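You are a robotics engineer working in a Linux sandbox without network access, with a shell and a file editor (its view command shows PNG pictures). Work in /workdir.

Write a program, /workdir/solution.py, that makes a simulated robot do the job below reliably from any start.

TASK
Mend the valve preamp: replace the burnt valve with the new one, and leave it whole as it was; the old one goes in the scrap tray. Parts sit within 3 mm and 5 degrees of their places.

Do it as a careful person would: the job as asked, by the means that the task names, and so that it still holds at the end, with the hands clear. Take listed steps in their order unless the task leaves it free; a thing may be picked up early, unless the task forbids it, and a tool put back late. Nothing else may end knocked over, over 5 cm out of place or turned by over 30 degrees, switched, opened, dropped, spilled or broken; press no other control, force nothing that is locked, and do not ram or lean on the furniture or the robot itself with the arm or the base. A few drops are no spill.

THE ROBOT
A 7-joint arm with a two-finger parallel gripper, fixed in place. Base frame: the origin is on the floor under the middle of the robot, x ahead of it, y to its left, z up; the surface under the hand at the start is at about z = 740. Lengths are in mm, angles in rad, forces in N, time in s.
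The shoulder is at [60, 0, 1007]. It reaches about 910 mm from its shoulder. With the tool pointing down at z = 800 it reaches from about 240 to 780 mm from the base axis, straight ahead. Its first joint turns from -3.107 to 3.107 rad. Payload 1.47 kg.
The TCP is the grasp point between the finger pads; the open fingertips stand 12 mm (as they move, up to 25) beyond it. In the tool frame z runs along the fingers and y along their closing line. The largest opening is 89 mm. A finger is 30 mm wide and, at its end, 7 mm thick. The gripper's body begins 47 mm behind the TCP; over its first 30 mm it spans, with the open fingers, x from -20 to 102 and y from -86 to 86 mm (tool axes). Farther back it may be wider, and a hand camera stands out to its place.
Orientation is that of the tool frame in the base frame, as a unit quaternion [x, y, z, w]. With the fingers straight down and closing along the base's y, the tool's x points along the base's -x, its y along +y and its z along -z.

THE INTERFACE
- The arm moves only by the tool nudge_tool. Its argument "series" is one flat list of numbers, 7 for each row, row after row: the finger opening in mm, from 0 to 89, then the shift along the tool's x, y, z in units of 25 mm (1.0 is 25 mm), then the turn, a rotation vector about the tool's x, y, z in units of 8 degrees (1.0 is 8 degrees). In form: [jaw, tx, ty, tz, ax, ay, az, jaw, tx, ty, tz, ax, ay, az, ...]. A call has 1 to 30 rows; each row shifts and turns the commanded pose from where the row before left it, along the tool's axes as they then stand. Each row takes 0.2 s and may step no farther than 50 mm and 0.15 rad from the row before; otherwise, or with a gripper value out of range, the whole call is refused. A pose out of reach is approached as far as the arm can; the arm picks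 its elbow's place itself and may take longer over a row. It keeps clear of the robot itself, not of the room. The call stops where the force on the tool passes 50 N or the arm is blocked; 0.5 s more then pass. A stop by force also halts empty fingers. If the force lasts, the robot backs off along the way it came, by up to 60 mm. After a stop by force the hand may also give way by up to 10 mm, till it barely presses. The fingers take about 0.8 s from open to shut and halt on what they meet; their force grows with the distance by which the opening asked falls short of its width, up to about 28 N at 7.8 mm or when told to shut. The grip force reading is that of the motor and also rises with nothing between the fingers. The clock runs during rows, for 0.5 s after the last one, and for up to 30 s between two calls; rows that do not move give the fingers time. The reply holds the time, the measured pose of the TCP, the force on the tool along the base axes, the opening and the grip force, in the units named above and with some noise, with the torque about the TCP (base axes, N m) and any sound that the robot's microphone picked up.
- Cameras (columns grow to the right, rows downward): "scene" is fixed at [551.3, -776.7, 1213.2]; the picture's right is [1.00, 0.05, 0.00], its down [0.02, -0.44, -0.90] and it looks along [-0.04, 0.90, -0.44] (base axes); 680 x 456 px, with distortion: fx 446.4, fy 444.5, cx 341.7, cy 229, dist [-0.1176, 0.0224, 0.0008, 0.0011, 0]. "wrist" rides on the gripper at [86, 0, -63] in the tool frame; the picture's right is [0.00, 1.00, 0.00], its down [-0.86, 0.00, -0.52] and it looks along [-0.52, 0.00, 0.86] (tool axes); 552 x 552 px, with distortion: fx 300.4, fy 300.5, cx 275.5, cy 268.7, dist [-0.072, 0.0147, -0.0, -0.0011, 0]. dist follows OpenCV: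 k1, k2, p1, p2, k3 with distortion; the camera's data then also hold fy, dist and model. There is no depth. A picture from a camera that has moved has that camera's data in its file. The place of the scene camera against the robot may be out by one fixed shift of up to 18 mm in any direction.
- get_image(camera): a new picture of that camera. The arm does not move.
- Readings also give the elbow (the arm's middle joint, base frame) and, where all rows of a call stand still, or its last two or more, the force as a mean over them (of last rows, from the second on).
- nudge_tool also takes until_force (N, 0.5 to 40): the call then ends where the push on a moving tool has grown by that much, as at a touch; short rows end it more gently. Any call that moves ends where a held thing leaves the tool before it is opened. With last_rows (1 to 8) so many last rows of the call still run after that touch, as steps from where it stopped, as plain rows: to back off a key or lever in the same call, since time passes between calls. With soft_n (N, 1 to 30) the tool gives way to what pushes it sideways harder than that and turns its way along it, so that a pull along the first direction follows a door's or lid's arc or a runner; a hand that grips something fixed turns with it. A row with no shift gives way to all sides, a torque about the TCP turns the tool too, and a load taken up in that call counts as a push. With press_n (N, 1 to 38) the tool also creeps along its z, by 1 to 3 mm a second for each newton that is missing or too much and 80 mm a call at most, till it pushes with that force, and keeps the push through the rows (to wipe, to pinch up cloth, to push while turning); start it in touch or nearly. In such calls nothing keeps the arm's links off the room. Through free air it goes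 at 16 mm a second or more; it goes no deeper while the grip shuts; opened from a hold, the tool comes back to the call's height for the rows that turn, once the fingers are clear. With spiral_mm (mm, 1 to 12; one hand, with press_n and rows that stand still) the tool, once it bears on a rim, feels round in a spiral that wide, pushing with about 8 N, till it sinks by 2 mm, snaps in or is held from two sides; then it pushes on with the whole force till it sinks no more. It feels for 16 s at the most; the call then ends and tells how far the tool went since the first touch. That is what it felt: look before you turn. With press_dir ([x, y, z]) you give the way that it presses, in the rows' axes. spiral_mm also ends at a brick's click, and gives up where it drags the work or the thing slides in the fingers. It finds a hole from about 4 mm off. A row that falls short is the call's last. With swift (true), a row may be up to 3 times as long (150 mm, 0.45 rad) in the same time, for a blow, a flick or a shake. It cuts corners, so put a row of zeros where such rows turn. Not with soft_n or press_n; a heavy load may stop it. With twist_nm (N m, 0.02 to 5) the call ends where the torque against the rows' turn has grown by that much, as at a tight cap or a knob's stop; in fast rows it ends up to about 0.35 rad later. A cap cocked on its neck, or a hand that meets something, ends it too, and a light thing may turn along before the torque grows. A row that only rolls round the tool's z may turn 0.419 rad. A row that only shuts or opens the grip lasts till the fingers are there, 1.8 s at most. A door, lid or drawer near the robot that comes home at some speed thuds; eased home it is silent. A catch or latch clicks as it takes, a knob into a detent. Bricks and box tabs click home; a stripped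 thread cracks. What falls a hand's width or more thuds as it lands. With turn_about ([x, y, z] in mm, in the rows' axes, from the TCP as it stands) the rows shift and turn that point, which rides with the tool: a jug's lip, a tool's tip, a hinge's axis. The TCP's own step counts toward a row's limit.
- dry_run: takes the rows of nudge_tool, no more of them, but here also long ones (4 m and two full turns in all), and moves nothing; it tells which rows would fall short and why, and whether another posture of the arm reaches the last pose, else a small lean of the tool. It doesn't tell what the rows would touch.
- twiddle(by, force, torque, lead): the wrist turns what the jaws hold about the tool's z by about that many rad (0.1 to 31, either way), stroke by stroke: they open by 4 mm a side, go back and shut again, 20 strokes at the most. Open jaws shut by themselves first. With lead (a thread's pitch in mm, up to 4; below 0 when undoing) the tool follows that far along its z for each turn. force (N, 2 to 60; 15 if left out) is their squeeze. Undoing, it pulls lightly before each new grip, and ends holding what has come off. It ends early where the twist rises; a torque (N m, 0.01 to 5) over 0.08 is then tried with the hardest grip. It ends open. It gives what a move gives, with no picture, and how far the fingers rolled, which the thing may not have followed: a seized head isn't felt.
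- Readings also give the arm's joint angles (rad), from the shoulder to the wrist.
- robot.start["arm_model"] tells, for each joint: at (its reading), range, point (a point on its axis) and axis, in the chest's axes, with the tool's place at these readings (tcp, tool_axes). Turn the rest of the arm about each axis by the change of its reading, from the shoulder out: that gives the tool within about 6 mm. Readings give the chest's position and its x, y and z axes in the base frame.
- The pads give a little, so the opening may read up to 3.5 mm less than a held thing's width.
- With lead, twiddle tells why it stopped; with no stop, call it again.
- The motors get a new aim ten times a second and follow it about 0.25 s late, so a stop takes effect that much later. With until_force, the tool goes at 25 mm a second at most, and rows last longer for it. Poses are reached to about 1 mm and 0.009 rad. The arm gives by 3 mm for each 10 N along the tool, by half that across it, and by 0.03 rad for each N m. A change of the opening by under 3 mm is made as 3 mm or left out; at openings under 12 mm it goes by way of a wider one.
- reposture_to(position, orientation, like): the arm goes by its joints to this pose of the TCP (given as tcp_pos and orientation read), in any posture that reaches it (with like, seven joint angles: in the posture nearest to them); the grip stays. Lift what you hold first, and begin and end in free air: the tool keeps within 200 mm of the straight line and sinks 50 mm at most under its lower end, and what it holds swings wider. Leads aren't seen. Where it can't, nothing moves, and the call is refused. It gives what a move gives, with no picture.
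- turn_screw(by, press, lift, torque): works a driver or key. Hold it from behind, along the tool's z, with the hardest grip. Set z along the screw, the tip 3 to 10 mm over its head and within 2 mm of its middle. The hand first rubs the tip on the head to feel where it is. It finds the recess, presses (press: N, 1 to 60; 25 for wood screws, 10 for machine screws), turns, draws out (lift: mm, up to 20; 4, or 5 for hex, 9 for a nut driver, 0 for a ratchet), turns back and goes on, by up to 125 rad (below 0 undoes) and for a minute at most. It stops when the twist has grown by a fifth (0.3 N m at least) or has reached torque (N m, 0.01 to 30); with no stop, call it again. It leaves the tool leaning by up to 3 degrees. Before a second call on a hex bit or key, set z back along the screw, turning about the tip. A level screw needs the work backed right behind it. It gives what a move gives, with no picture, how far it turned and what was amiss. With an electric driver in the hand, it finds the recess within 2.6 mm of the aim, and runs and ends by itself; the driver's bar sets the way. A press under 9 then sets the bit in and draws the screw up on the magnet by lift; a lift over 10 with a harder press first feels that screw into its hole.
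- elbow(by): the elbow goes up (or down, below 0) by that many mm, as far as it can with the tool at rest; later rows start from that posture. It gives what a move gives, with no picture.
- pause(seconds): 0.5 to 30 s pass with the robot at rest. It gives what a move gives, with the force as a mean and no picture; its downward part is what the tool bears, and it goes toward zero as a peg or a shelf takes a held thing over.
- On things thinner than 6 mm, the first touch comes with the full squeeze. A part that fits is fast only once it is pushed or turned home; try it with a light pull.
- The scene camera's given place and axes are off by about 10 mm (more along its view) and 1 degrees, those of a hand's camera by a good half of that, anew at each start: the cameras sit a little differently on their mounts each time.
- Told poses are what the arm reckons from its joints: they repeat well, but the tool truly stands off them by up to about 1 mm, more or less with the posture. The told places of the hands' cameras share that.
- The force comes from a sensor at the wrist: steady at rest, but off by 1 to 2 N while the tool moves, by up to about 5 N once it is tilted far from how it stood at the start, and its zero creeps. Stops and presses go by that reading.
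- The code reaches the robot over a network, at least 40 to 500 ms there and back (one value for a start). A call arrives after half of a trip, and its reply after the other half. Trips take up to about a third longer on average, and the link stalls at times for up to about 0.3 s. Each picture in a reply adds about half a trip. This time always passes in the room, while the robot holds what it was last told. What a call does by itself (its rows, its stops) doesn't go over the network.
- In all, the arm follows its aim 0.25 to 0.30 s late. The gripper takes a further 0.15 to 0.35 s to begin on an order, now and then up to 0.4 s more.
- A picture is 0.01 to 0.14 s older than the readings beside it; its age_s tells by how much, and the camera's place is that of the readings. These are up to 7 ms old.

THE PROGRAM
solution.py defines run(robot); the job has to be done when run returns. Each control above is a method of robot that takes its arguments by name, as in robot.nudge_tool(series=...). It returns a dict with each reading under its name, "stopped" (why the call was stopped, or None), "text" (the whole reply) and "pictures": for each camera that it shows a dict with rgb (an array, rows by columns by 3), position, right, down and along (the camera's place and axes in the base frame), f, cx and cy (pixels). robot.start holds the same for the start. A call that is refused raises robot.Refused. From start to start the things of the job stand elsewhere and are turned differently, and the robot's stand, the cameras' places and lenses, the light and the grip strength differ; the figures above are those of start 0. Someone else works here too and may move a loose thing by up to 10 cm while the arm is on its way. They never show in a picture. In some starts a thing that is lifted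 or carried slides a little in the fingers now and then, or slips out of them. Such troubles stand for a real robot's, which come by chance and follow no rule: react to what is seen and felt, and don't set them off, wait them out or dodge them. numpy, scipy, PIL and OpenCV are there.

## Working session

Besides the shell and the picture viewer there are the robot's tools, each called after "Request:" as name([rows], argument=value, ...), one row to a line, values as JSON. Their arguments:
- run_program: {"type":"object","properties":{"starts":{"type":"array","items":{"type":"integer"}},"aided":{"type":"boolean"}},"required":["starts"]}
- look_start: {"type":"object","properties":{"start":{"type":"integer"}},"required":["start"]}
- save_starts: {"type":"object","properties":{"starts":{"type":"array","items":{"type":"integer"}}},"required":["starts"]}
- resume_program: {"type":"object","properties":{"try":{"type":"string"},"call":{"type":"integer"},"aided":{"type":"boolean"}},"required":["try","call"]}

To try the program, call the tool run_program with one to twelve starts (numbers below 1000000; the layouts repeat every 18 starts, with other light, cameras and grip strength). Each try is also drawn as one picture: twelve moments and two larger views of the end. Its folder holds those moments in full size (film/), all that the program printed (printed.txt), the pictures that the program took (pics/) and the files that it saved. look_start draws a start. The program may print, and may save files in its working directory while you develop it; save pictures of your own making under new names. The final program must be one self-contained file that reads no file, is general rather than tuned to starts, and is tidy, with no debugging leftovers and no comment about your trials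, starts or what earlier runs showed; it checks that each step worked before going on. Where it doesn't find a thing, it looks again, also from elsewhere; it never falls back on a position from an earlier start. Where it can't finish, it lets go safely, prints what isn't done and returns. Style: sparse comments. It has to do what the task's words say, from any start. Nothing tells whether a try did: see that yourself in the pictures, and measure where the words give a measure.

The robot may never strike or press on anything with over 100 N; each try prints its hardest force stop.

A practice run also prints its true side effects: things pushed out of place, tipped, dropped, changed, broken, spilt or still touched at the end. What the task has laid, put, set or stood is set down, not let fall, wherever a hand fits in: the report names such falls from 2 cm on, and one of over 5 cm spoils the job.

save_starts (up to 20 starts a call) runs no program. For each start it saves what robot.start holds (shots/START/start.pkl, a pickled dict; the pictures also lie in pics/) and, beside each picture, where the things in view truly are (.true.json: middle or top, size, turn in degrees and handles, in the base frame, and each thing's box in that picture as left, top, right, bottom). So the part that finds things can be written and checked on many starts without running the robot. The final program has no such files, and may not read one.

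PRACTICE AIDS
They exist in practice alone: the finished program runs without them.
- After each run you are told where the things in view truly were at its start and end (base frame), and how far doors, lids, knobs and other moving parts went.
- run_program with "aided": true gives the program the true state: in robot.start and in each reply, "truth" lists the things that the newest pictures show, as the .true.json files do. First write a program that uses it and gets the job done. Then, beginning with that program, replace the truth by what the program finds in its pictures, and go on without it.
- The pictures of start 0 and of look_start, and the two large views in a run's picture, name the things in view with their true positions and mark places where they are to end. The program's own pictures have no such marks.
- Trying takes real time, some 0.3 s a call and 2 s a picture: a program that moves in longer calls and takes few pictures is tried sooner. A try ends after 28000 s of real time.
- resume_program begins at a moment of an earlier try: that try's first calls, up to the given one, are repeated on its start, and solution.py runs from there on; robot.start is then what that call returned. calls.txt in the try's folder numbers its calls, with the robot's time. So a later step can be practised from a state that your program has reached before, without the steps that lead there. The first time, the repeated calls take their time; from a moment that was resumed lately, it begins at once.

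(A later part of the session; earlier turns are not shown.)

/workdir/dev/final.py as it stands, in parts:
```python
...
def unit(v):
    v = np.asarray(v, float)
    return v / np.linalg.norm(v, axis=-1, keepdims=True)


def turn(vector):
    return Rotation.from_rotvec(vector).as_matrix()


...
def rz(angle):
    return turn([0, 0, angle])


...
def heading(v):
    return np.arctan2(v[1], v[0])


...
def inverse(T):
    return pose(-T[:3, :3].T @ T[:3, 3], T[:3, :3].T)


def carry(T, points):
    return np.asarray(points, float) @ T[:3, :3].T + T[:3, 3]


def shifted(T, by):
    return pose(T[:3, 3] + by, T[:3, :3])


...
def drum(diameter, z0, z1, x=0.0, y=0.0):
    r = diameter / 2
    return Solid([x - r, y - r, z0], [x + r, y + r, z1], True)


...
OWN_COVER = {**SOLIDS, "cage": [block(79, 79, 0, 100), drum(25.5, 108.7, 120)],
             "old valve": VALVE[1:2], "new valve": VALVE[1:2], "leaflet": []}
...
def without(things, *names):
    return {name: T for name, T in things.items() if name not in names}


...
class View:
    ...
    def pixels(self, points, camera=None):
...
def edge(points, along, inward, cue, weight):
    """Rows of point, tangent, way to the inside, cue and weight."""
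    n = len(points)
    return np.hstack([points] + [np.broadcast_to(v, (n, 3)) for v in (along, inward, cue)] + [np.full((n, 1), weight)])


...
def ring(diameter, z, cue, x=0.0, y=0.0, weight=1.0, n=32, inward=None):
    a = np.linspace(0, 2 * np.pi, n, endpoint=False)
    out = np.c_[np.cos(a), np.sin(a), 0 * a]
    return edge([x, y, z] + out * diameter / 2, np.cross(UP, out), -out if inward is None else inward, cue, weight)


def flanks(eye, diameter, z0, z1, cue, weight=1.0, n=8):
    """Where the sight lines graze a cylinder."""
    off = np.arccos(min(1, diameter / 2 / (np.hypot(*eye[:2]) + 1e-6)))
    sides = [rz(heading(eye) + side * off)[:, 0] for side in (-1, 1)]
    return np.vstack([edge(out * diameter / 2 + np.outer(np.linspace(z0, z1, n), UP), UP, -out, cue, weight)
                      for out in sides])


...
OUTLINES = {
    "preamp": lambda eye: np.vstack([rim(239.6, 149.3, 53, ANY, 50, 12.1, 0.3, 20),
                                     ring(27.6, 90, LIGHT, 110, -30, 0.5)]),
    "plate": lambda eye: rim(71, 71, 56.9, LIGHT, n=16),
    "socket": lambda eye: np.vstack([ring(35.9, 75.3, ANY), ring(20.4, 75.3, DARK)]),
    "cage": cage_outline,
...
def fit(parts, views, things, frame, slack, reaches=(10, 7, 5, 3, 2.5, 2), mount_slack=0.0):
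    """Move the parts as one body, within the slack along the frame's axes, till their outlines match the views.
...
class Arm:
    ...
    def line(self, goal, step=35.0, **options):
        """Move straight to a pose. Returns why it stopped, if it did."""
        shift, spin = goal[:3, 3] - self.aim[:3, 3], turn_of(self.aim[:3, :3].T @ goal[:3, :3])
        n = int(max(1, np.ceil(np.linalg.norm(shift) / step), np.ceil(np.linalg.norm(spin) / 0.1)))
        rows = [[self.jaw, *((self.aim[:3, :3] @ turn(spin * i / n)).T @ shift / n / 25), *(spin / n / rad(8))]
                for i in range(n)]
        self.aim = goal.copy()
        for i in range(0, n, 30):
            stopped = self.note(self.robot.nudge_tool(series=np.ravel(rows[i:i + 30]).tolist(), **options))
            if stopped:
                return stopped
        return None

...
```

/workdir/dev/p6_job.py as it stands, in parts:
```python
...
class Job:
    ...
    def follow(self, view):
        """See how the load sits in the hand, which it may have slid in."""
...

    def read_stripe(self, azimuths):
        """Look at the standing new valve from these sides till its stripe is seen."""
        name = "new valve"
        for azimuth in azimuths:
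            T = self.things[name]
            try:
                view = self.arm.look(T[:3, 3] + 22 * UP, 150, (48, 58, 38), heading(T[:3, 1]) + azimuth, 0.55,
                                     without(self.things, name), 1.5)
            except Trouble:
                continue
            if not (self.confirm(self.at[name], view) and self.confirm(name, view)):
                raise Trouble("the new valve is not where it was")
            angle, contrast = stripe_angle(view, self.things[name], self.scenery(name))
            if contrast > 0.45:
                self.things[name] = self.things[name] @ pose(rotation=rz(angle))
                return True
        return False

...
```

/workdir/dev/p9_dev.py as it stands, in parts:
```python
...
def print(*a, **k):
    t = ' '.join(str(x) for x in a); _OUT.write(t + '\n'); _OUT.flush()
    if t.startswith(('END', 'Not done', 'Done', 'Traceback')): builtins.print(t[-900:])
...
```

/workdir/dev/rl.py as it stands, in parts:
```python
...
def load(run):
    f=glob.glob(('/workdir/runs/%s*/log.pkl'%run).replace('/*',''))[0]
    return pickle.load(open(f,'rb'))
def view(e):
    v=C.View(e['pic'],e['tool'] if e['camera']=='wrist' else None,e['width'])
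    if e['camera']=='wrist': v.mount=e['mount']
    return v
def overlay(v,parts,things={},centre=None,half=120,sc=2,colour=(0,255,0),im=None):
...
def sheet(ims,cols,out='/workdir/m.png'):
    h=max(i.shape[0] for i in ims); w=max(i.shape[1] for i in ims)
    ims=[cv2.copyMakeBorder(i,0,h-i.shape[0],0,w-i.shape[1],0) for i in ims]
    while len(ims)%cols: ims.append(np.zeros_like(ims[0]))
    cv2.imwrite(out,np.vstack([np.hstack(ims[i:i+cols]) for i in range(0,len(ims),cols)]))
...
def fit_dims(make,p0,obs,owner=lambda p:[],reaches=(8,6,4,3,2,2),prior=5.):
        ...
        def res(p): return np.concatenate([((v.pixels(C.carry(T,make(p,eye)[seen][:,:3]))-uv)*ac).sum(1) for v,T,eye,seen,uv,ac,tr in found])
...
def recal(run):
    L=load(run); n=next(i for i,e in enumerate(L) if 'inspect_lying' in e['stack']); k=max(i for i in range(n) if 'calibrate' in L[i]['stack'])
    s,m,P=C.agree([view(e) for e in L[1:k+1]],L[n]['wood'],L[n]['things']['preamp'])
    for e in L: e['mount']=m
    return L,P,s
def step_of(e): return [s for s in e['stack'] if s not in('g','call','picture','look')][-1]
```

View /workdir/m.png

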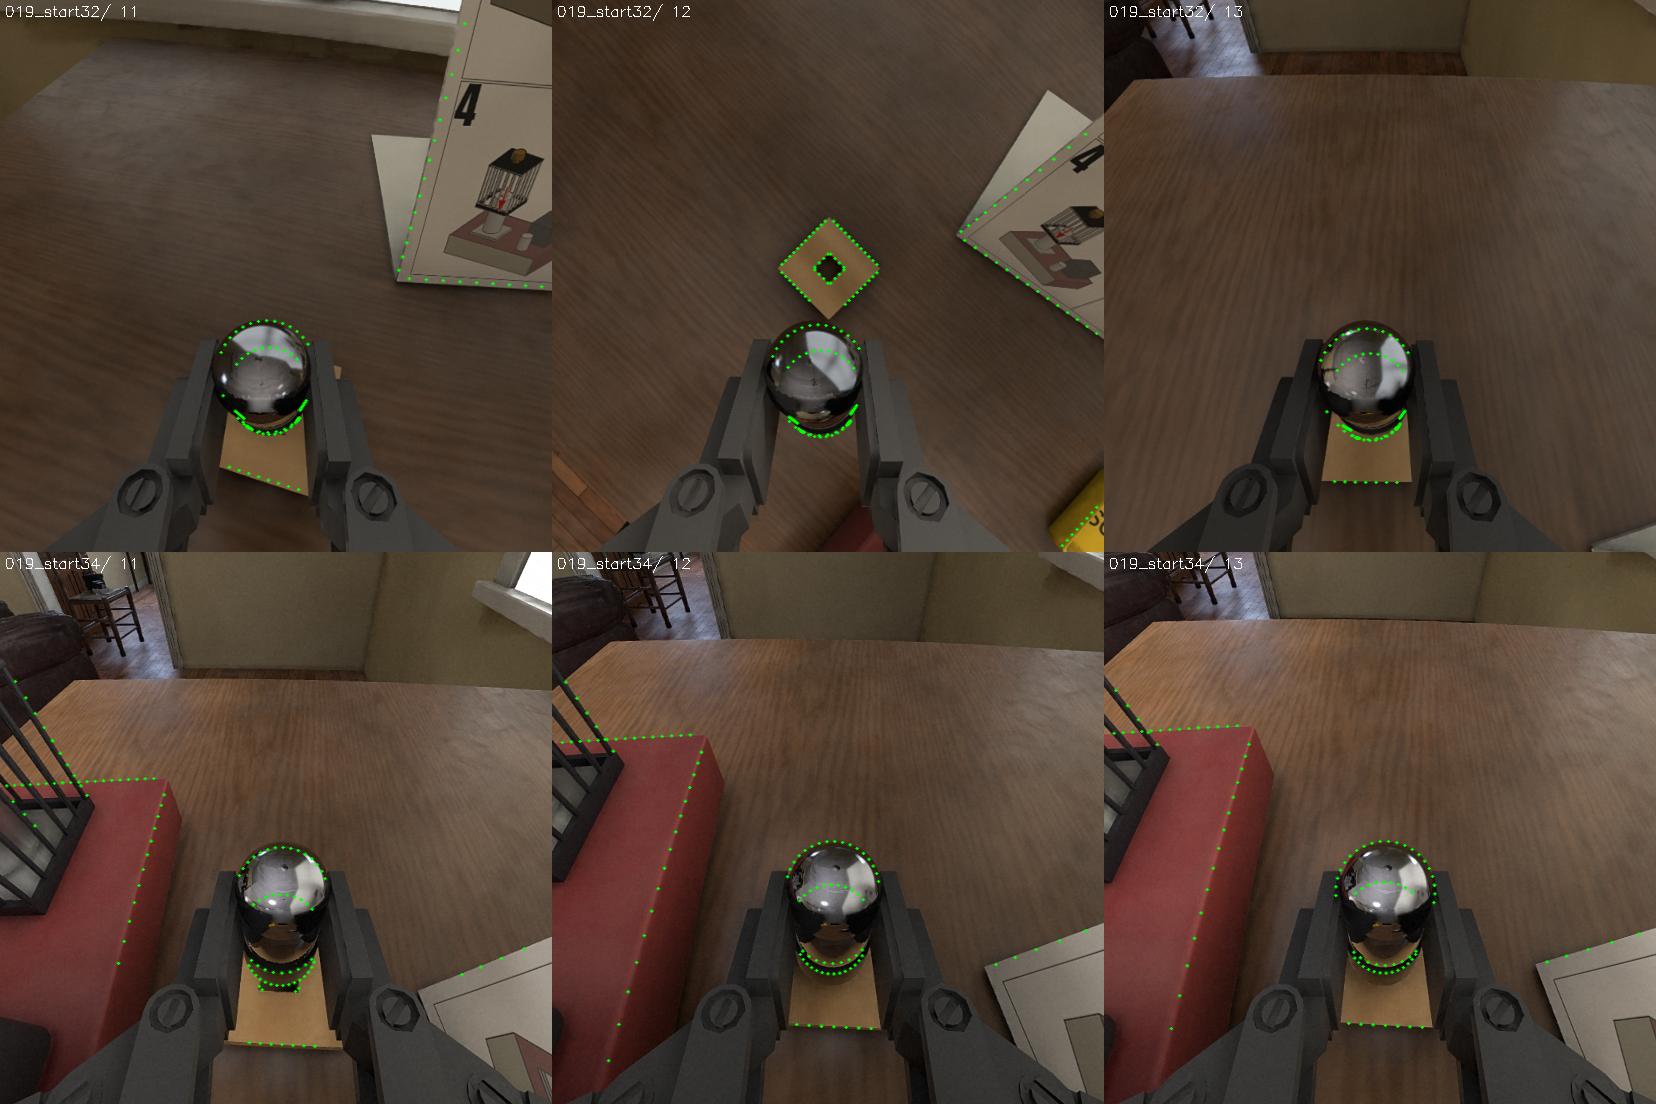

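```bash
cd /workdir; rm m.png; for s in 29 33; do echo "--- $s"; sed -n '/== put_in(new/,$p' runs/019_start$s/log.txt | grep -v -E 'picture #' | sed 's/heard None | stopped in//; s/; the commanded pose now.*//; s/nudge_tool//' | cut -c1-170 | head -24; done; echo; sed -n '/== park(can/,$p' runs/019_start19/log.txt | cut -c1-200 | head -20
```

```text
--- 29
== put_in(new valve) t=264 call 134
   confirm(holder) True share 1.00 moved [-0.6  0.1 -0. ] 0.0 [0.0s]
   confirm(new valve) True share 0.61 moved [-0.8  0.7 -0.1] -0.0 [0.0s]
   stripe 4.6 contrast 1.02
   plan(new valve,preamp) tilt -0 spin 15 target [269.5 383.9 815.3] yaw -37.2 tilt 0.0 [0.8s]
== pick(new valve) t=270 call 138
   confirm(holder) True share 1.00 moved [ 0.5 -0.   0.1] -0.0 [0.0s]
   plan(new valve,preamp) tilt -0 spin 15 target [269.5 383.9 815.3] yaw -37.2 tilt 0.0 [0.0s]
   follow() share 0.76 (first 0.70) moved [-3.3 -0.7 -1.1] rot [ 0.  0. -0.] middle [266.8 384.7 882.1] | truth [268.0, 384.0, 884.0] yaw -34.0 tilt 0 [1.8s]
   confirm(preamp) True share 0.89 moved [ 0.2  0.5 -0. ] -0.1 [0.0s]
== lower() t=295 call 151
      [159]  [273.5 383.6 883.5] F [-0.1  0.5  0.4] w 28.3  row 7: touch
   follow() share 0.66 (first 0.57) moved [  8.3   2.1 -16.8] rot [ 0.  -0.1 -0. ] middle [277.5 381.  840.3] | truth [271.0, 384.0, 858.0] yaw -34.0 tilt 0 [1.9s]
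   !! lower(): nothing bears the new valve
   !! put_in(new valve): nothing bears the new valve
== recover(new valve) t=318 call 165
== put_in(new valve) t=320 call 166
   plan(new valve,preamp) tilt -0 spin 15 target [269.7 384.4 815.2] yaw -37.2 tilt 0.0 [0.0s]
   follow() share 0.43 (first 0.14) moved [17.7  4.6 -9.4] rot [  2.9 -11.   -0. ] middle [282.3 379.5 873.5] | truth [263.0, 387.0, 901.0] yaw -34.0 tilt 1 [1.8s]
   confirm(preamp) True share 1.00 moved [0.5 0.3 0.2] -0.2 [0.0s]
== lower() t=322 call 168
   !! lower(): nothing bears the new valve
   !! put_in(new valve): nothing bears the new valve
== recover(new valve) t=336 call 176
--- 33
== put_in(new valve) t=237 call 149
   confirm(holder) True share 1.00 moved [-0.8 -0.5 -0.4] 0.0 [0.0s]
   confirm(new valve) True share 0.63 moved [ 0.1 -0.  -0.1] -0.0 [0.0s]
   stripe 26.0 contrast 0.05
   confirm(holder) True share 1.00 moved [0.6 1.1 0.4] -0.1 [0.0s]
   confirm(new valve) True share 0.75 moved [0.  0.3 0. ] 0.0 [0.0s]
   stripe 5.8 contrast -0.00
   plan(new valve,holder) tilt -36 spin 105 target [261.2 797.  760.8] yaw 2.9 tilt 0.0 [0.2s]
== pick(new valve) t=250 call 156
   confirm(holder) True share 1.00 moved [-0.5 -0.9 -0.5] -0.0 [0.0s]
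   plan(new valve,holder) tilt -36 spin 105 target [260.8 796.2 760.3] yaw 2.8 tilt 0.0 [0.0s]
   follow() share 0.74 (first 0.59) moved [-0.1  0.3 -3.7] rot [ 3.2  0.8 -0. ] middle [260.9 794.5 825.4] | truth [262.0, 795.0, 831.0] yaw -100.0 tilt 0 [1.8s]
   confirm(holder) True share 1.00 moved [0.4 0.5 0.1] 0.0 [0.0s]
== lower() t=268 call 170
      [174]  [263.8 789.  813. ] F [ 0.8 -0.3  0.9] w 28.1  row 14: touch
   release(holder) new valve [261.2 797.5 757.7] yaw 3.0 tilt 0.2 [0.0s]
== put_in(new valve) t=279 call 176
   confirm(holder) True share 1.00 moved [0.1 0.4 0.4] 0.1 [0.0s]
   confirm(new valve) True share 0.70 moved [0.7 0.5 0.1] -0.0 [0.0s]
   stripe -63.1 contrast -0.00
   confirm(holder) True share 1.00 moved [-0.2 -0.3  0.2] -0.0 [0.0s]
   confirm(new valve) True share 0.65 moved [ 0.3 -0.2 -0.1] 0.0 [0.0s]
   stripe -100.6 contrast 0.87
   plan(new valve,preamp) tilt -24 spin 180 target [152.5 605.1 814.7] yaw -42.4 tilt 0.0 [0.2s]

== park(can) t=159 call 86
   plan(can,table) tilt -0 spin 0 target [640. -92. 740.] yaw -36.8 tilt 0.0 [4.6s]
== pick(can) t=159 call 86
      [90] picture #16
   confirm(preamp) True share 0.97 moved [-0.1 -0.5 -0. ] -0.1 [0.1s]
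      [99] nudge_tool [347.8 332.9 891.7] F [ 0.5  0.  -0.4] w 40.9 heard pop | 
   plan(can,table) tilt -0 spin 0 target [640. -92. 740.] yaw -36.8 tilt 0.0 [0.1s]
      [102] nudge_tool [639.6 -90.3 861.9] F [0.  0.2 0.3] w 29.1 heard None | stopped in row 4: the held thing left the tool; th
   !! park(can): the can has left the hand
== recover(can) t=190 call 102
== find_fallen(can) t=194 call 104
      [106] picture #17
      [108] picture #18
      [110] picture #19
   !! find_fallen(can): lost
   !! recover(can): lost
Traceback ~~~~~~~~~~~^^
  File "solution.py", line 1443, in work
    self.recover(name)
    ~~~~~~~~~~~~^^^^^^
```

```bash
cd /workdir; cat > dev/t23.py <<'E'
from rl import *
import os
TN={'cage':'guard cage','can':'shield can','old valve':'burnt valve','new valve':'new valve'}; MID={'cage':61,'can':43.5}
def cases(pats):
    for d in sorted(sum([glob.glob('/workdir/runs/%s*'%p) for p in pats],[])):
        if not os.path.exists(d+'/log.pkl'): continue
        L=pickle.load(open(d+'/log.pkl','rb')); last=None
        for i,e in enumerate(L):
            if not e['held']: last=None; continue
            if last is None: last=e['in_hand']; first=True
            else: first=False
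            t=next((t for t in e['truth'] or [] if t['name']==TN[e['held']] and 'centre' in t),None)
            if t and step_of(e) in('hover','lower'): yield os.path.basename(d),i,e,last,t,first
if __name__=='__main__':
    rows={}
    for run,i,e,ih,t,first in cases(sys.argv[1:]):
        if not first: continue
        T=e['tool']@ih; n=e['held']; d=np.array(t['centre'])-C.carry(T,MID.get(n,26)*C.UP); dl=e['tool'][:3,:3].T@d
        tilt=np.degrees(np.arccos(np.clip(T[2,2],-1,1))); g=np.degrees(np.arctan2(ih[0,2],-ih[2,2]))
        rows.setdefault(n,[]).append(np.r_[dl,t['tilt']-tilt])
        if np.abs(dl).max()>2.6 or abs(t['tilt']-tilt)>2.6: print(run,i,n,'grasp %.0f'%g,'err(tool)',dl.round(1),'tilt true %s pred %.0f'%(t['tilt'],tilt))
    for n,r in rows.items(): r=np.array(r); print(n,len(r),'median',np.median(r,0).round(1),'mad',(1.48*np.median(np.abs(r-np.median(r,0)),0)).round(1))
E
python3 dev/t23.py 017 018 019
```

```text
017_start2 13 new valve grasp -45 err(tool) [ 1.3 -0.   3.5] tilt true 1 pred 0
017_start3 14 cage grasp -0 err(tool) [ 0.3 -0.6  8.8] tilt true 0 pred 0
017_start3 23 new valve grasp -24 err(tool) [-2.   0.6  2.9] tilt true 1 pred 0
017_start4 9 new valve grasp -45 err(tool) [0.6 0.2 3.8] tilt true 3 pred 0
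017_start5 9 new valve grasp -90 err(tool) [5.4 0.6 4.2] tilt true 90 pred 92
017_start5 12 new valve grasp -45 err(tool) [4.5 0.  2.2] tilt true 2 pred 0
018_start10 15 cage grasp -0 err(tool) [-3.2 -0.3  1. ] tilt true 1 pred 0
018_start10 19 old valve grasp -45 err(tool) [-1.   1.1  0.8] tilt true 89 pred 92
018_start13 15 new valve grasp -90 err(tool) [1.2 2.7 0.1] tilt true 92 pred 92
018_start13 51 new valve grasp -90 err(tool) [0.1 1.6 0.4] tilt true 94 pred 91
018_start9 27 cage grasp 0 err(tool) [ 3.4  0.1 -0.5] tilt true 2 pred 0
019_start19 11 new valve grasp 62 err(tool) [11.7 -0.8 21.9] tilt true 32 pred 0
019_start20 14 new valve grasp -45 err(tool) [ 2.6  0.6 -1.1] tilt true 1 pred 0
019_start20 21 can grasp 0 err(tool) [ 2.7 -0.7  0.7] tilt true 0 pred 0
019_start24 24 new valve grasp -36 err(tool) [-2.8  0.2 -0.3] tilt true 1 pred 0
019_start24 33 can grasp 0 err(tool) [-0.5 -1.  14.6] tilt true 1 pred 0
019_start28 11 new valve grasp 72 err(tool) [-0.1  0.4 -0.2] tilt true 3 pred 0
019_start29 11 new valve grasp -110 err(tool) [ 1.1 -0.3  0.2] tilt true 96 pred 92
019_start29 14 new valve grasp -45 err(tool) [-4.1  0.5  7.5] tilt true 2 pred 0
019_start29 20 old valve grasp -45 err(tool) [2.4 0.8 5.9] tilt true 89 pred 92
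019_start30 11 new valve grasp 62 err(tool) [-0.6  0.2  1.3] tilt true 3 pred 0
new valve 83 median [0.2 0.  0.2 0.8] mad [0.9 0.6 1.1 1.3]
cage 34 median [-0.4  0.   0.2 -0.1] mad [1.3 0.5 0.6 0.1]
can 32 median [ 0.   0.1  0.8 -0.1] mad [0.6 0.6 0.5 0.1]
old valve 17 median [ 0.5  0.3 -0.1  0.2] mad [0.9 0.3 0.8 0.2]
```

```bash
cd /workdir; cat > dev/t24.py <<'E'
from t23 import *
import multiprocessing as mp
CASES=[c for c in cases(['017','018','019']) if np.degrees(np.arctan2(-c[3][0,2],-c[3][2,2]))>-30 and not (c[0]=='018_start13' and c[1]>25)]
pickle.dump([(r,i,{k:v for k,v in e.items() if k!='truth'},ih,t,f) for r,i,e,ih,t,f in CASES],open('/workdir/dev/inhand.pkl','wb')); print(len(CASES))
E
python3 dev/t24.py; cat > dev/t25.py <<'E'
from rl import *
import multiprocessing as mp, time
CASES=pickle.load(open('/workdir/dev/inhand.pkl','rb')); MID={'cage':61,'can':43.5}
ST=pickle.load(open('/workdir/shots/0/start.pkl','rb'))
class R: start=ST
def one(k):
    run,i,e,ih,t,first=CASES[k]; n=e['held']; job=C.Job(R); job.arm.held=n; job.arm.in_hand=ih.copy(); job.arm.tool=e['tool']; job.things.update(e['things']); job.wood=e['wood']
    s=job.follow(view(e)); err=lambda h:e['tool'][:3,:3].T@(np.array(t['centre'])-C.carry(e['tool']@h,MID.get(n,26)*C.UP))
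    T=e['tool']@job.arm.in_hand
    return k,n,s,err(ih),err(job.arm.in_hand),t['tilt']-np.degrees(np.arccos(np.clip(T[2,2],-1,1))),job.arm.in_hand
if __name__=='__main__':
    t0=time.time(); ks=[k for k,c in enumerate(CASES) if len(sys.argv)<2 or sys.argv[1] in c[2]['held']]
    with mp.Pool(2) as p: res=p.map(one,ks)
    pickle.dump(res,open('/workdir/dev/res.pkl','wb'))
    for k,n,s,a,b,dt,_ in res:
        if np.abs(b).max()>2.6 or abs(dt)>3.5: c=CASES[k]; print(k,c[0],c[1],n,'g%.0f'%np.degrees(np.arctan2(-c[3][0,2],-c[3][2,2])),'%.2f'%s,a.round(1),'->',b.round(1),'dtilt %.0f'%dt)
    for n in ('valve','can','cage'):
        r=np.array([x[4] for x in res if n in x[1]])
        if len(r): print(n,len(r),'median',np.median(r,0).round(1),'mad',(1.48*np.median(np.abs(r-np.median(r,0)),0)).round(2),'share',np.percentile([x[2] for x in res if n in x[1]],[5,50]).round(2))
    print('%.0fs'%(time.time()-t0))
E
export OMP_NUM_THREADS=1 OPENBLAS_NUM_THREADS=1; python3 dev/t25.py
```

```text
189
0 017_start1 9 new valve g45 0.83 [0.6 0.6 0.9] -> [0.3 0.4 2.7] dtilt 1
27 017_start3 14 cage g0 0.81 [ 0.3 -0.6  8.8] -> [-0.1 -0.9  3.5] dtilt -0
29 017_start3 18 old valve g45 0.70 [ 1.   0.  -0.4] -> [-0.6  0.2  3.6] dtilt -1
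35 017_start4 9 new valve g45 0.70 [0.6 0.2 3.8] -> [0.2 0.1 3.1] dtilt 3
42 017_start5 9 new valve g90 0.51 [5.4 0.6 4.2] -> [2.6 0.9 0.7] dtilt -2
47 017_start6 15 old valve g45 0.72 [ 1.3  0.3 -0.3] -> [-1.7  0.4  2.7] dtilt 0
48 017_start6 20 new valve g36 0.64 [0.9 0.4 1.2] -> [-1.7  0.9  4.7] dtilt -0
67 018_start10 25 new valve g-0 0.46 [ 1.5  0.4 -1.5] -> [ 6.3  0.4 -8.8] dtilt 2
70 018_start10 30 new valve g0 0.47 [ 0.2  0.2 -1.5] -> [-2.4  0.   3.8] dtilt 2
71 018_start10 31 new valve g0 0.49 [ 0.4  0.9 -1.3] -> [-1.4  0.8  3.1] dtilt 2
75 018_start12 9 new valve g70 0.74 [ 1.1 -0.6 -0. ] -> [ 1.3 -0.7  0.3] dtilt 9
79 018_start13 15 new valve g90 0.28 [1.2 2.7 0.1] -> [-5.   2.7 -0.6] dtilt 0
119 018_start9 15 old valve g45 0.77 [ 1.1  0.1 -0.1] -> [1.6 0.3 2.1] dtilt 4
128 019_start20 15 new valve g45 0.62 [ 2.9  0.6 -0.7] -> [1.3 1.  2.6] dtilt 1
129 019_start20 16 new valve g45 0.60 [ 2.5  0.3 -2.2] -> [0.7 0.5 2.7] dtilt -2
130 019_start20 17 new valve g45 0.61 [ 3.   0.2 -0.7] -> [1.7 0.5 2.7] dtilt 1
138 019_start20 33 cage g-0 0.93 [ 2.5 -0.1  0. ] -> [ 3.5  0.  -0.6] dtilt -0
139 019_start23 11 new valve g90 0.35 [ 1.2 -0.2  0.9] -> [ 6.3 -0.2  3.8] dtilt -9
150 019_start24 37 cage g-0 0.71 [-0.3 -0.   0.8] -> [ 2.9 -0.2 -1.7] dtilt -0
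156 019_start25 21 new valve g-0 0.55 [-1.1  0.  -0.4] -> [ 3.2  0.1 -6.5] dtilt 1
159 019_start29 11 new valve g110 0.59 [ 1.1 -0.3  0.2] -> [ 1.6 -0.  -0.4] dtilt 4
160 019_start29 14 new valve g45 0.54 [-4.1  0.5  7.5] -> [-1.4  0.3  3.8] dtilt 2
163 019_start29 20 old valve g45 0.39 [2.4 0.8 5.9] -> [-0.9  0.5  4. ] dtilt -3
165 019_start29 24 new valve g-0 0.68 [-2.1 -0.4  0.1] -> [ -7.7  -0.4 -16.6] dtilt -0
168 019_start29 27 new valve g-0 0.69 [-2.5 -0.2 -0.7] -> [ 2.4  0.1 -4.1] dtilt -0
169 019_start29 28 new valve g-0 0.69 [-2.  -0.3 -0.9] -> [ 3.2 -0.2  2.1] dtilt -5
174 019_start31 20 old valve g45 0.47 [-1.   1.4  0.2] -> [-4.7  1.2  5.4] dtilt -10
182 019_start33 28 new valve g-24 0.65 [ 0.1  0.6 -1.3] -> [0.  0.7 3. ] dtilt -4
183 019_start33 29 new valve g-24 0.67 [-0.2  0.3 -2. ] -> [ 3.2  0.3 -2.9] dtilt -6
184 019_start33 30 new valve g-24 0.62 [-0.5  1.1 -1.5] -> [1.5 1.3 2.9] dtilt 0
187 019_start33 33 new valve g-24 0.63 [-0.   0.7 -2. ] -> [0.4 0.8 4.1] dtilt -0
188 019_start33 34 new valve g-24 0.65 [ 0.   0.6 -1. ] -> [2.2 0.9 3.1] dtilt 0
valve 101 median [0.7 0.3 0.3] mad [1.21 0.7  1.76] share [0.46 0.68]
can 38 median [0.4 0.  0.4] mad [0.83 0.49 0.58] share [0.59 0.87]
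cage 50 median [-0.   0.1  0.7] mad [0.77 0.52 0.99] share [0.67 0.81]
212s
```

```bash
cd /workdir; cat > dev/t26.py <<'E'
from rl import *
CASES=pickle.load(open('/workdir/dev/inhand.pkl','rb')); res={r[0]:r for r in pickle.load(open('/workdir/dev/res.pkl','rb'))}
ims=[]
for k in map(int,sys.argv[2:]):
    run,i,e,ih,t,first=CASES[k]; v=view(e); n=e['held']; T=e['tool']@ih
    v.rgb=np.clip(255*(v.rgb/np.percentile(v.rgb,99))**0.6,0,255)
    T=C.shifted(T,np.array(t['centre'])-C.carry(T,{'cage':61,'can':43.5}.get(n,26)*C.UP))
    im=None
    if sys.argv[1]=='1': im=overlay(v,{n:e['tool']@res[k][6]},sc=1.6,colour=(0,0,255))
    c=v.pixels(C.carry(T,30*C.UP)); im=overlay(v,{n:T} if sys.argv[1]!='-' else {},sc=1.6,im=im); y=int(np.clip(c[1],130,422)*1.6); im=im[y-208:y+208,441-150:441+150].copy()
    cv2.putText(im,str(k),(4,16),0,0.5,(255,255,255),1); ims.append(im)
sheet(ims,6)
E
python3 dev/t26.py 1 165 67 156 168 70 48 160 163 174 128 29 139
```

```text
(no output)
```

View /workdir/m.png

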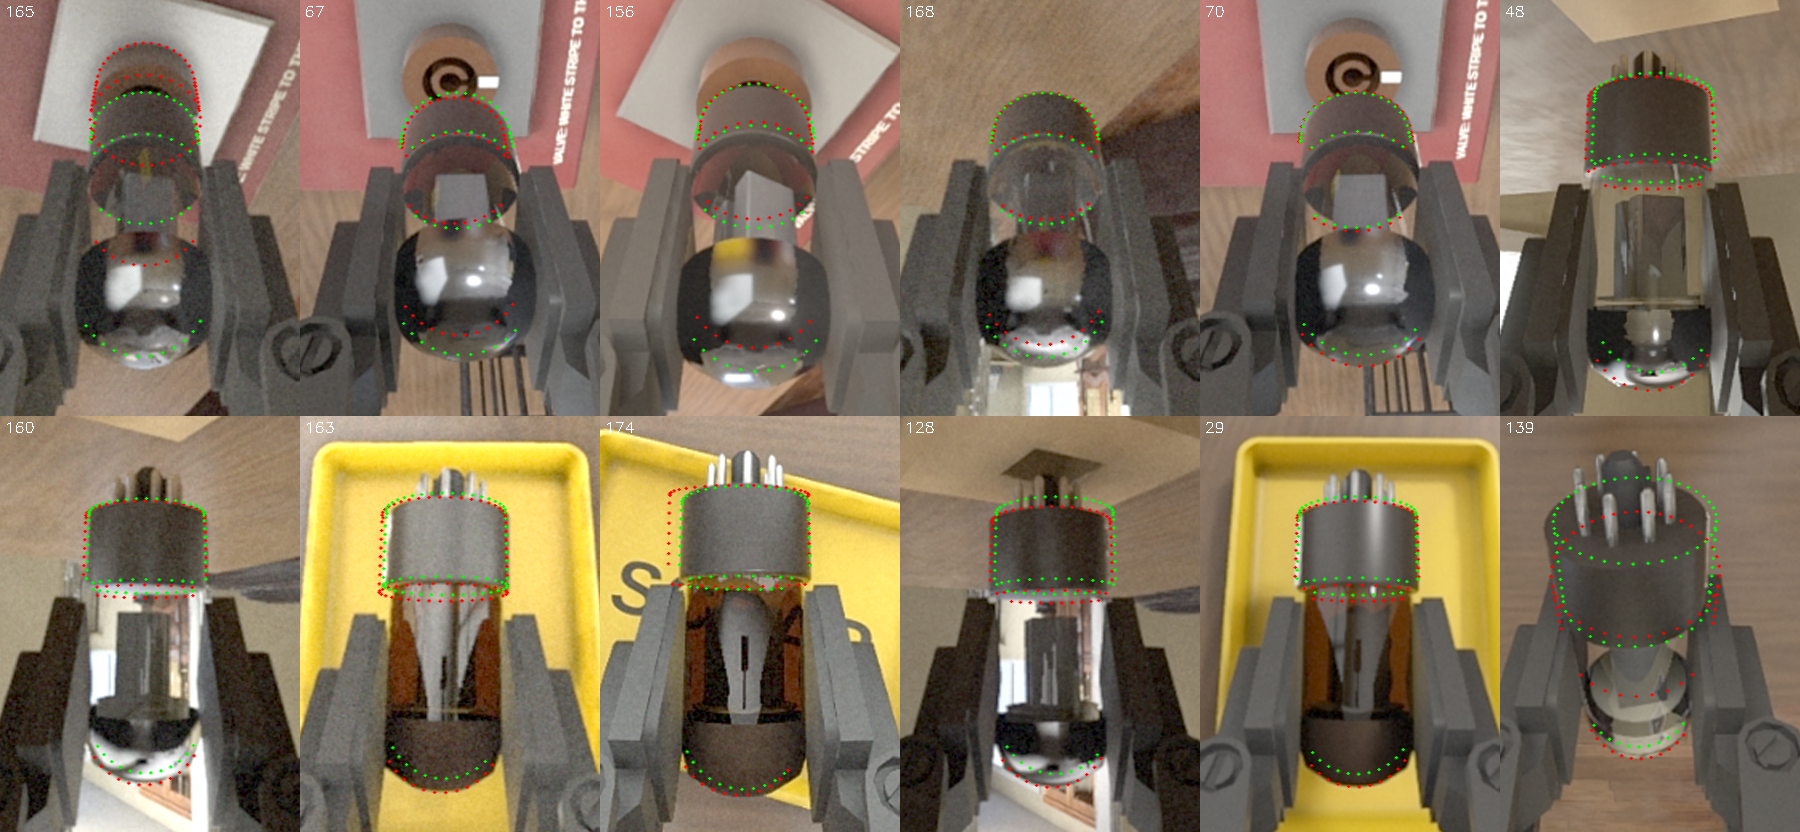

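```bash
cd /workdir; rm m.png; cat > dev/t27.py <<'E'
from rl import *
import os
S=[]
for d in sorted(glob.glob('/workdir/runs/01[789]*')):
    L=pickle.load(open(d+'/log.pkl','rb'))
    for i,e in enumerate(L):
        if step_of(e)=='read_stripe' or (step_of(e)=='pick' and 'valve' in str(e['stack'])) or step_of(e)=='inspect_lying':
            S.append((os.path.basename(d),i,e,L[i+1]['things'] if i+1<len(L) else e['things']))
pickle.dump(S,open('/workdir/dev/stand.pkl','wb')); print(len(S))
CASES=pickle.load(open('/workdir/dev/inhand.pkl','rb')); ims=[]
def crop(v,T,sc=3):
    v.rgb=np.clip(255*(v.rgb/np.percentile(v.rgb,99))**0.6,0,255)
    im=cv2.resize(v.rgb[...,::-1].astype(np.uint8),None,fx=sc,fy=sc,interpolation=cv2.INTER_CUBIC)
    eye=C.carry(C.inverse(T),v.eye); o=C.rz(C.heading(eye))[:,0]
    for z in range(0,71,10):
        u=v.pixels(C.carry(T,o*(16 if z<=20 else 14.5 if z<=50 else 0)+z*C.UP)); u=tuple(np.round((u+.5)*sc-.5).astype(int)); cv2.circle(im,u,2,(0,255,0),-1); cv2.putText(im,str(z),(u[0]+5,u[1]+4),0,0.4,(0,255,0),1)
    c=(v.pixels(C.carry(T,28*C.UP))*sc).astype(int); return im[max(c[1]-350,0):c[1]+350,c[0]-170:c[0]+170]
st=[s for s in S if step_of(s[2])=='read_stripe']
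for s in (st[0],st[7],st[20]): ims.append(crop(view(s[2]),s[2]['things']['new valve'],4))
for k in (0,156): e=CASES[k][2]; ims.append(crop(view(e),e['tool']@CASES[k][3]))
sheet(ims,5)
E
python3 dev/t27.py
```

```text
143
```

View /workdir/m.png

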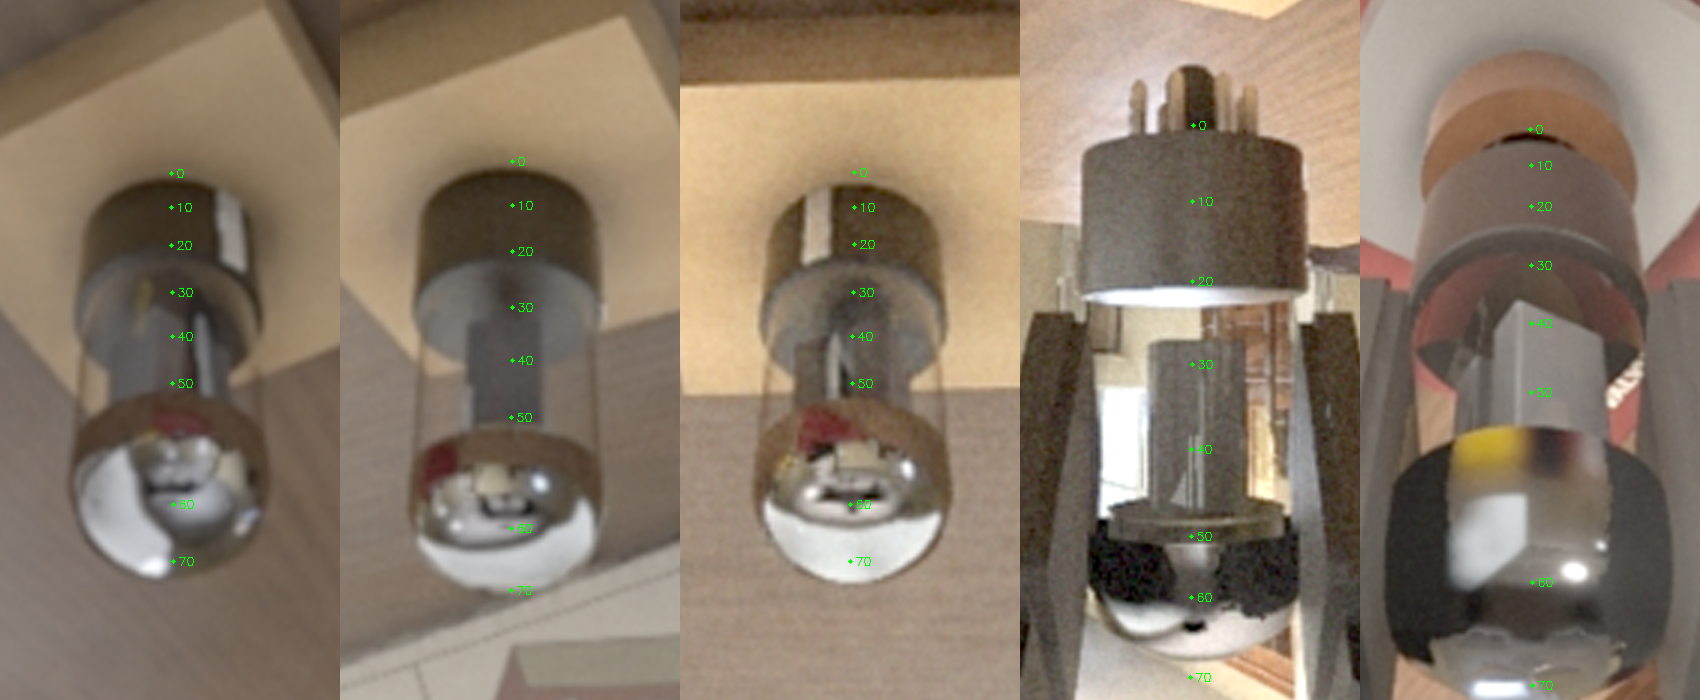

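```bash
cd /workdir; rm m.png; cat > dev/t28.py <<'E'
from rl import *
S=pickle.load(open('/workdir/dev/stand.pkl','rb')); CASES=pickle.load(open('/workdir/dev/inhand.pkl','rb'))
UP=C.UP
def dome(eye,d,z,h,cue,w=1.):
    k=np.array([1,1,2*h/d]); rows=C.dome((eye-z*UP)/k,d,0,cue,w,True); rows[:,:3]=rows[:,:3]*k+z*UP; rows[:,3:6]*=k; return rows
def _dome(eye,diameter,z,cue,weight=1.0,full=False):
    sight=eye-z*UP; sine=diameter/2/np.linalg.norm(sight); sight=C.unit(sight)
    up=C.unit(UP-sight*sight[2]); out=C.turn(np.outer(np.linspace(-1.2,1.2,17),sight))@up
    normal=out*np.sqrt(1-sine**2)+sight*sine
    return C.edge(z*UP+normal*diameter/2,np.cross(sight,out),-out,cue,weight)
C.dome=_dome
def near(rows,eye): return rows[np.argsort((rows[:,6:9]*0+C.unit(rows[:,:3]*[1,1,0]))@-C.unit(eye*[1,1,0]),kind='stable')[:len(rows)*2//5]]
def make(p,eye):
    hb,zc,dc,zd,hd,dd,dg=p
    return np.vstack([C.ring(32,0,C.BLACK,n=40,inward=UP),C.ring(32,hb,C.ANY,weight=0.7),C.flanks(eye,32,2,19,C.BLACK),C.flanks(eye,dg,26,50,C.DARK,0.4),
        near(C.ring(dc,zc,C.ANY,weight=0.7),eye),dome(eye,dd,zd,hd,C.ANY)])
def obs_of(kind):
    o=[]
    if kind=='stand':
        for r,i,e,after in S:
            if step_of(e)=='read_stripe' and 'new valve' in after and r!='019_start33': o.append([view(e),C.shifted(after['new valve'],1.3*UP*(e['at']['new valve']=='holder')),C.without(after,'new valve')])
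    else:
        for r,i,e,ih,t,f in CASES:
            g=np.degrees(np.arctan2(-ih[0,2],-ih[2,2])); T=e['tool']@ih
            if e['held']==kind.split(':')[0] and f and (40<g<65 if kind.endswith('45') else -5<g<25) and np.linalg.norm(t['centre']-C.carry(T,26*UP))<2.5: o.append([view(e),T,{}])
    return o
own=lambda p:[C.drum(32,0,p[0])]
for kind in ('stand','new valve:45','new valve:0','old valve:45'):
    obs=obs_of(kind); p=np.array([21.5,52,29,57,11,29,29.])
    for it in range(4):
        C.OUTLINES['new valve']=lambda eye:make(p,eye); C.OWN_COVER['new valve']=own(p); sh=[]
        for o in obs:
            m,s=C.fit({'new valve':o[1]},[o[0]],o[2],o[1],[.7,.7,.7,0.004,0.004,0] if kind=='stand' else [1,1,1,.01,.01,0],(8,5,3,2,2) if it==0 else (4,3,2)); o[1]=m@o[1]; sh.append(s)
        p,a,b,n=fit_dims(make,p,obs,own,(6,4,3,2,2) if it==0 else (3,2,2))
    print(kind,len(obs),p,a,b,'share',np.percentile(sh,[5,50]))
E
python3 dev/t28.py
```

```text
stand 52 [20.65 51.7  29.37 62.45 -0.87 26.47 29.02] 0.78 0.41 share [0.68 0.76]
new valve:45 15 [20.27 50.72 29.9  61.22  5.14 24.62 29.  ] 0.81 0.29 share [0.74 0.9 ]
new valve:0 20 [21.11 52.15 31.71 54.59 13.36 31.64 29.  ] 0.72 0.39 share [0.59 0.77]
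old valve:45 15 [20.04 51.01 29.04 49.5  18.5  36.48 29.  ] 0.85 0.26 share [0.74 0.89]
```

```bash
cd /workdir; python3 - <<'E'
s=open('dev/t28.py').read()
a=s.index('def dome'); b=s.index('def near')
s=s[:a]+'''def dome(eye,diameter,top,radius,cue,weight=1.):
    sight=eye-(top-radius)*UP; distance=np.linalg.norm(sight); sight=sight/distance
    out=C.turn(np.outer(np.linspace(-1.3,1.3,20),sight))@C.unit(UP-sight*sight[2]); normal=out
    for _ in range(3):
        sine=((diameter/2-radius)*np.hypot(*normal.T[:2])[:,None]+radius)/distance
        normal=out*np.sqrt(1-sine**2)+sight*sine
    points=(top-radius)*UP+radius*normal+(diameter/2-radius)*C.unit(normal*[1,1,0])
    return C.edge(points,np.cross(sight,out),-out,cue,weight)
'''+s[b:]
s=s.replace('dome(eye,dd,zd,hd,C.ANY)','dome(eye,29.4+0*dd,zd,hd,C.ANY)').replace('[21.5,52,29,57,11,29,29.]','[20.5,51.5,29.4,67,10,29,29.]')
s=s[:s.index("for kind in ('stand'")]+'''
KINDS=('stand','new valve:45','new valve:0','old valve:45')
O={k:obs_of(k) for k in KINDS}; p=np.array([20.5,51.5,29.4,67,10,29,29.])
for it in range(4):
    C.OUTLINES['new valve']=lambda eye:make(p,eye); C.OWN_COVER['new valve']=own(p)
    for kind,obs in O.items():
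        sh=[]
        for o in obs:
            m,s=C.fit({'new valve':o[1]},[o[0]],o[2],o[1],[.7,.7,.7,0.004,0.004,0] if kind=='stand' else [1,1,1,.01,.01,0],(8,5,3,2,2) if it==0 else (4,3,2)); o[1]=m@o[1]; sh.append(s)
        if it==3: print(kind,np.percentile(sh,[5,50]),fit_dims(make,p,obs,own,(3,2,2),1.))
    p,a,b,n=fit_dims(make,p,sum(O.values(),[]),own,(6,4,3,2,2) if it==0 else (3,2,2)); print(p,a,b)
ims=[]
C.OUTLINES['new valve']=lambda eye:make(p,eye)
for kind,obs in O.items():
    for v,T,th in obs[1::5][:3]:
        v.rgb=np.clip(255*(v.rgb/np.percentile(v.rgb,99))**0.6,0,255); sc=3 if kind=='stand' else 2
        im=overlay(v,{'new valve':T},th,sc=sc); c=(v.pixels(C.carry(T,32*UP))*sc).astype(int); ims.append(im[c[1]-215:c[1]+235,c[0]-140:c[0]+140])
sheet(ims,6)
'''
open('dev/t28.py','w').write(s)
E
python3 dev/t28.py
```

```text
[20.38 51.28 29.12 67.64 12.02 29.   29.02] 0.74 0.5
[20.34 51.21 29.02 67.9  12.77 29.   29.04] 0.78 0.4
[20.33 51.19 28.95 68.01 13.12 29.   29.06] 0.79 0.38
stand [0.81 0.9 ] (array([20.47, 51.54, 29.41, 69.48, 16.06, 29.  , 29.07]), np.float64(0.84), np.float64(0.35), 4951)
new valve:45 [0.54 0.87] (array([20.39, 51.09, 29.7 , 67.94, 12.98, 29.  , 29.06]), np.float64(0.79), np.float64(0.31), 1182)
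new valve:0 [0.45 0.78] (array([19.78, 51.21, 29.15, 67.65, 12.24, 29.  , 29.06]), np.float64(0.75), np.float64(0.37), 1455)
old valve:45 [0.72 0.85] (array([20.14, 51.21, 28.79, 67.47, 11.49, 29.  , 29.06]), np.float64(0.83), np.float64(0.31), 1165)
[20.33 51.18 28.93 68.06 13.27 29.   29.07] 0.8 0.36
```

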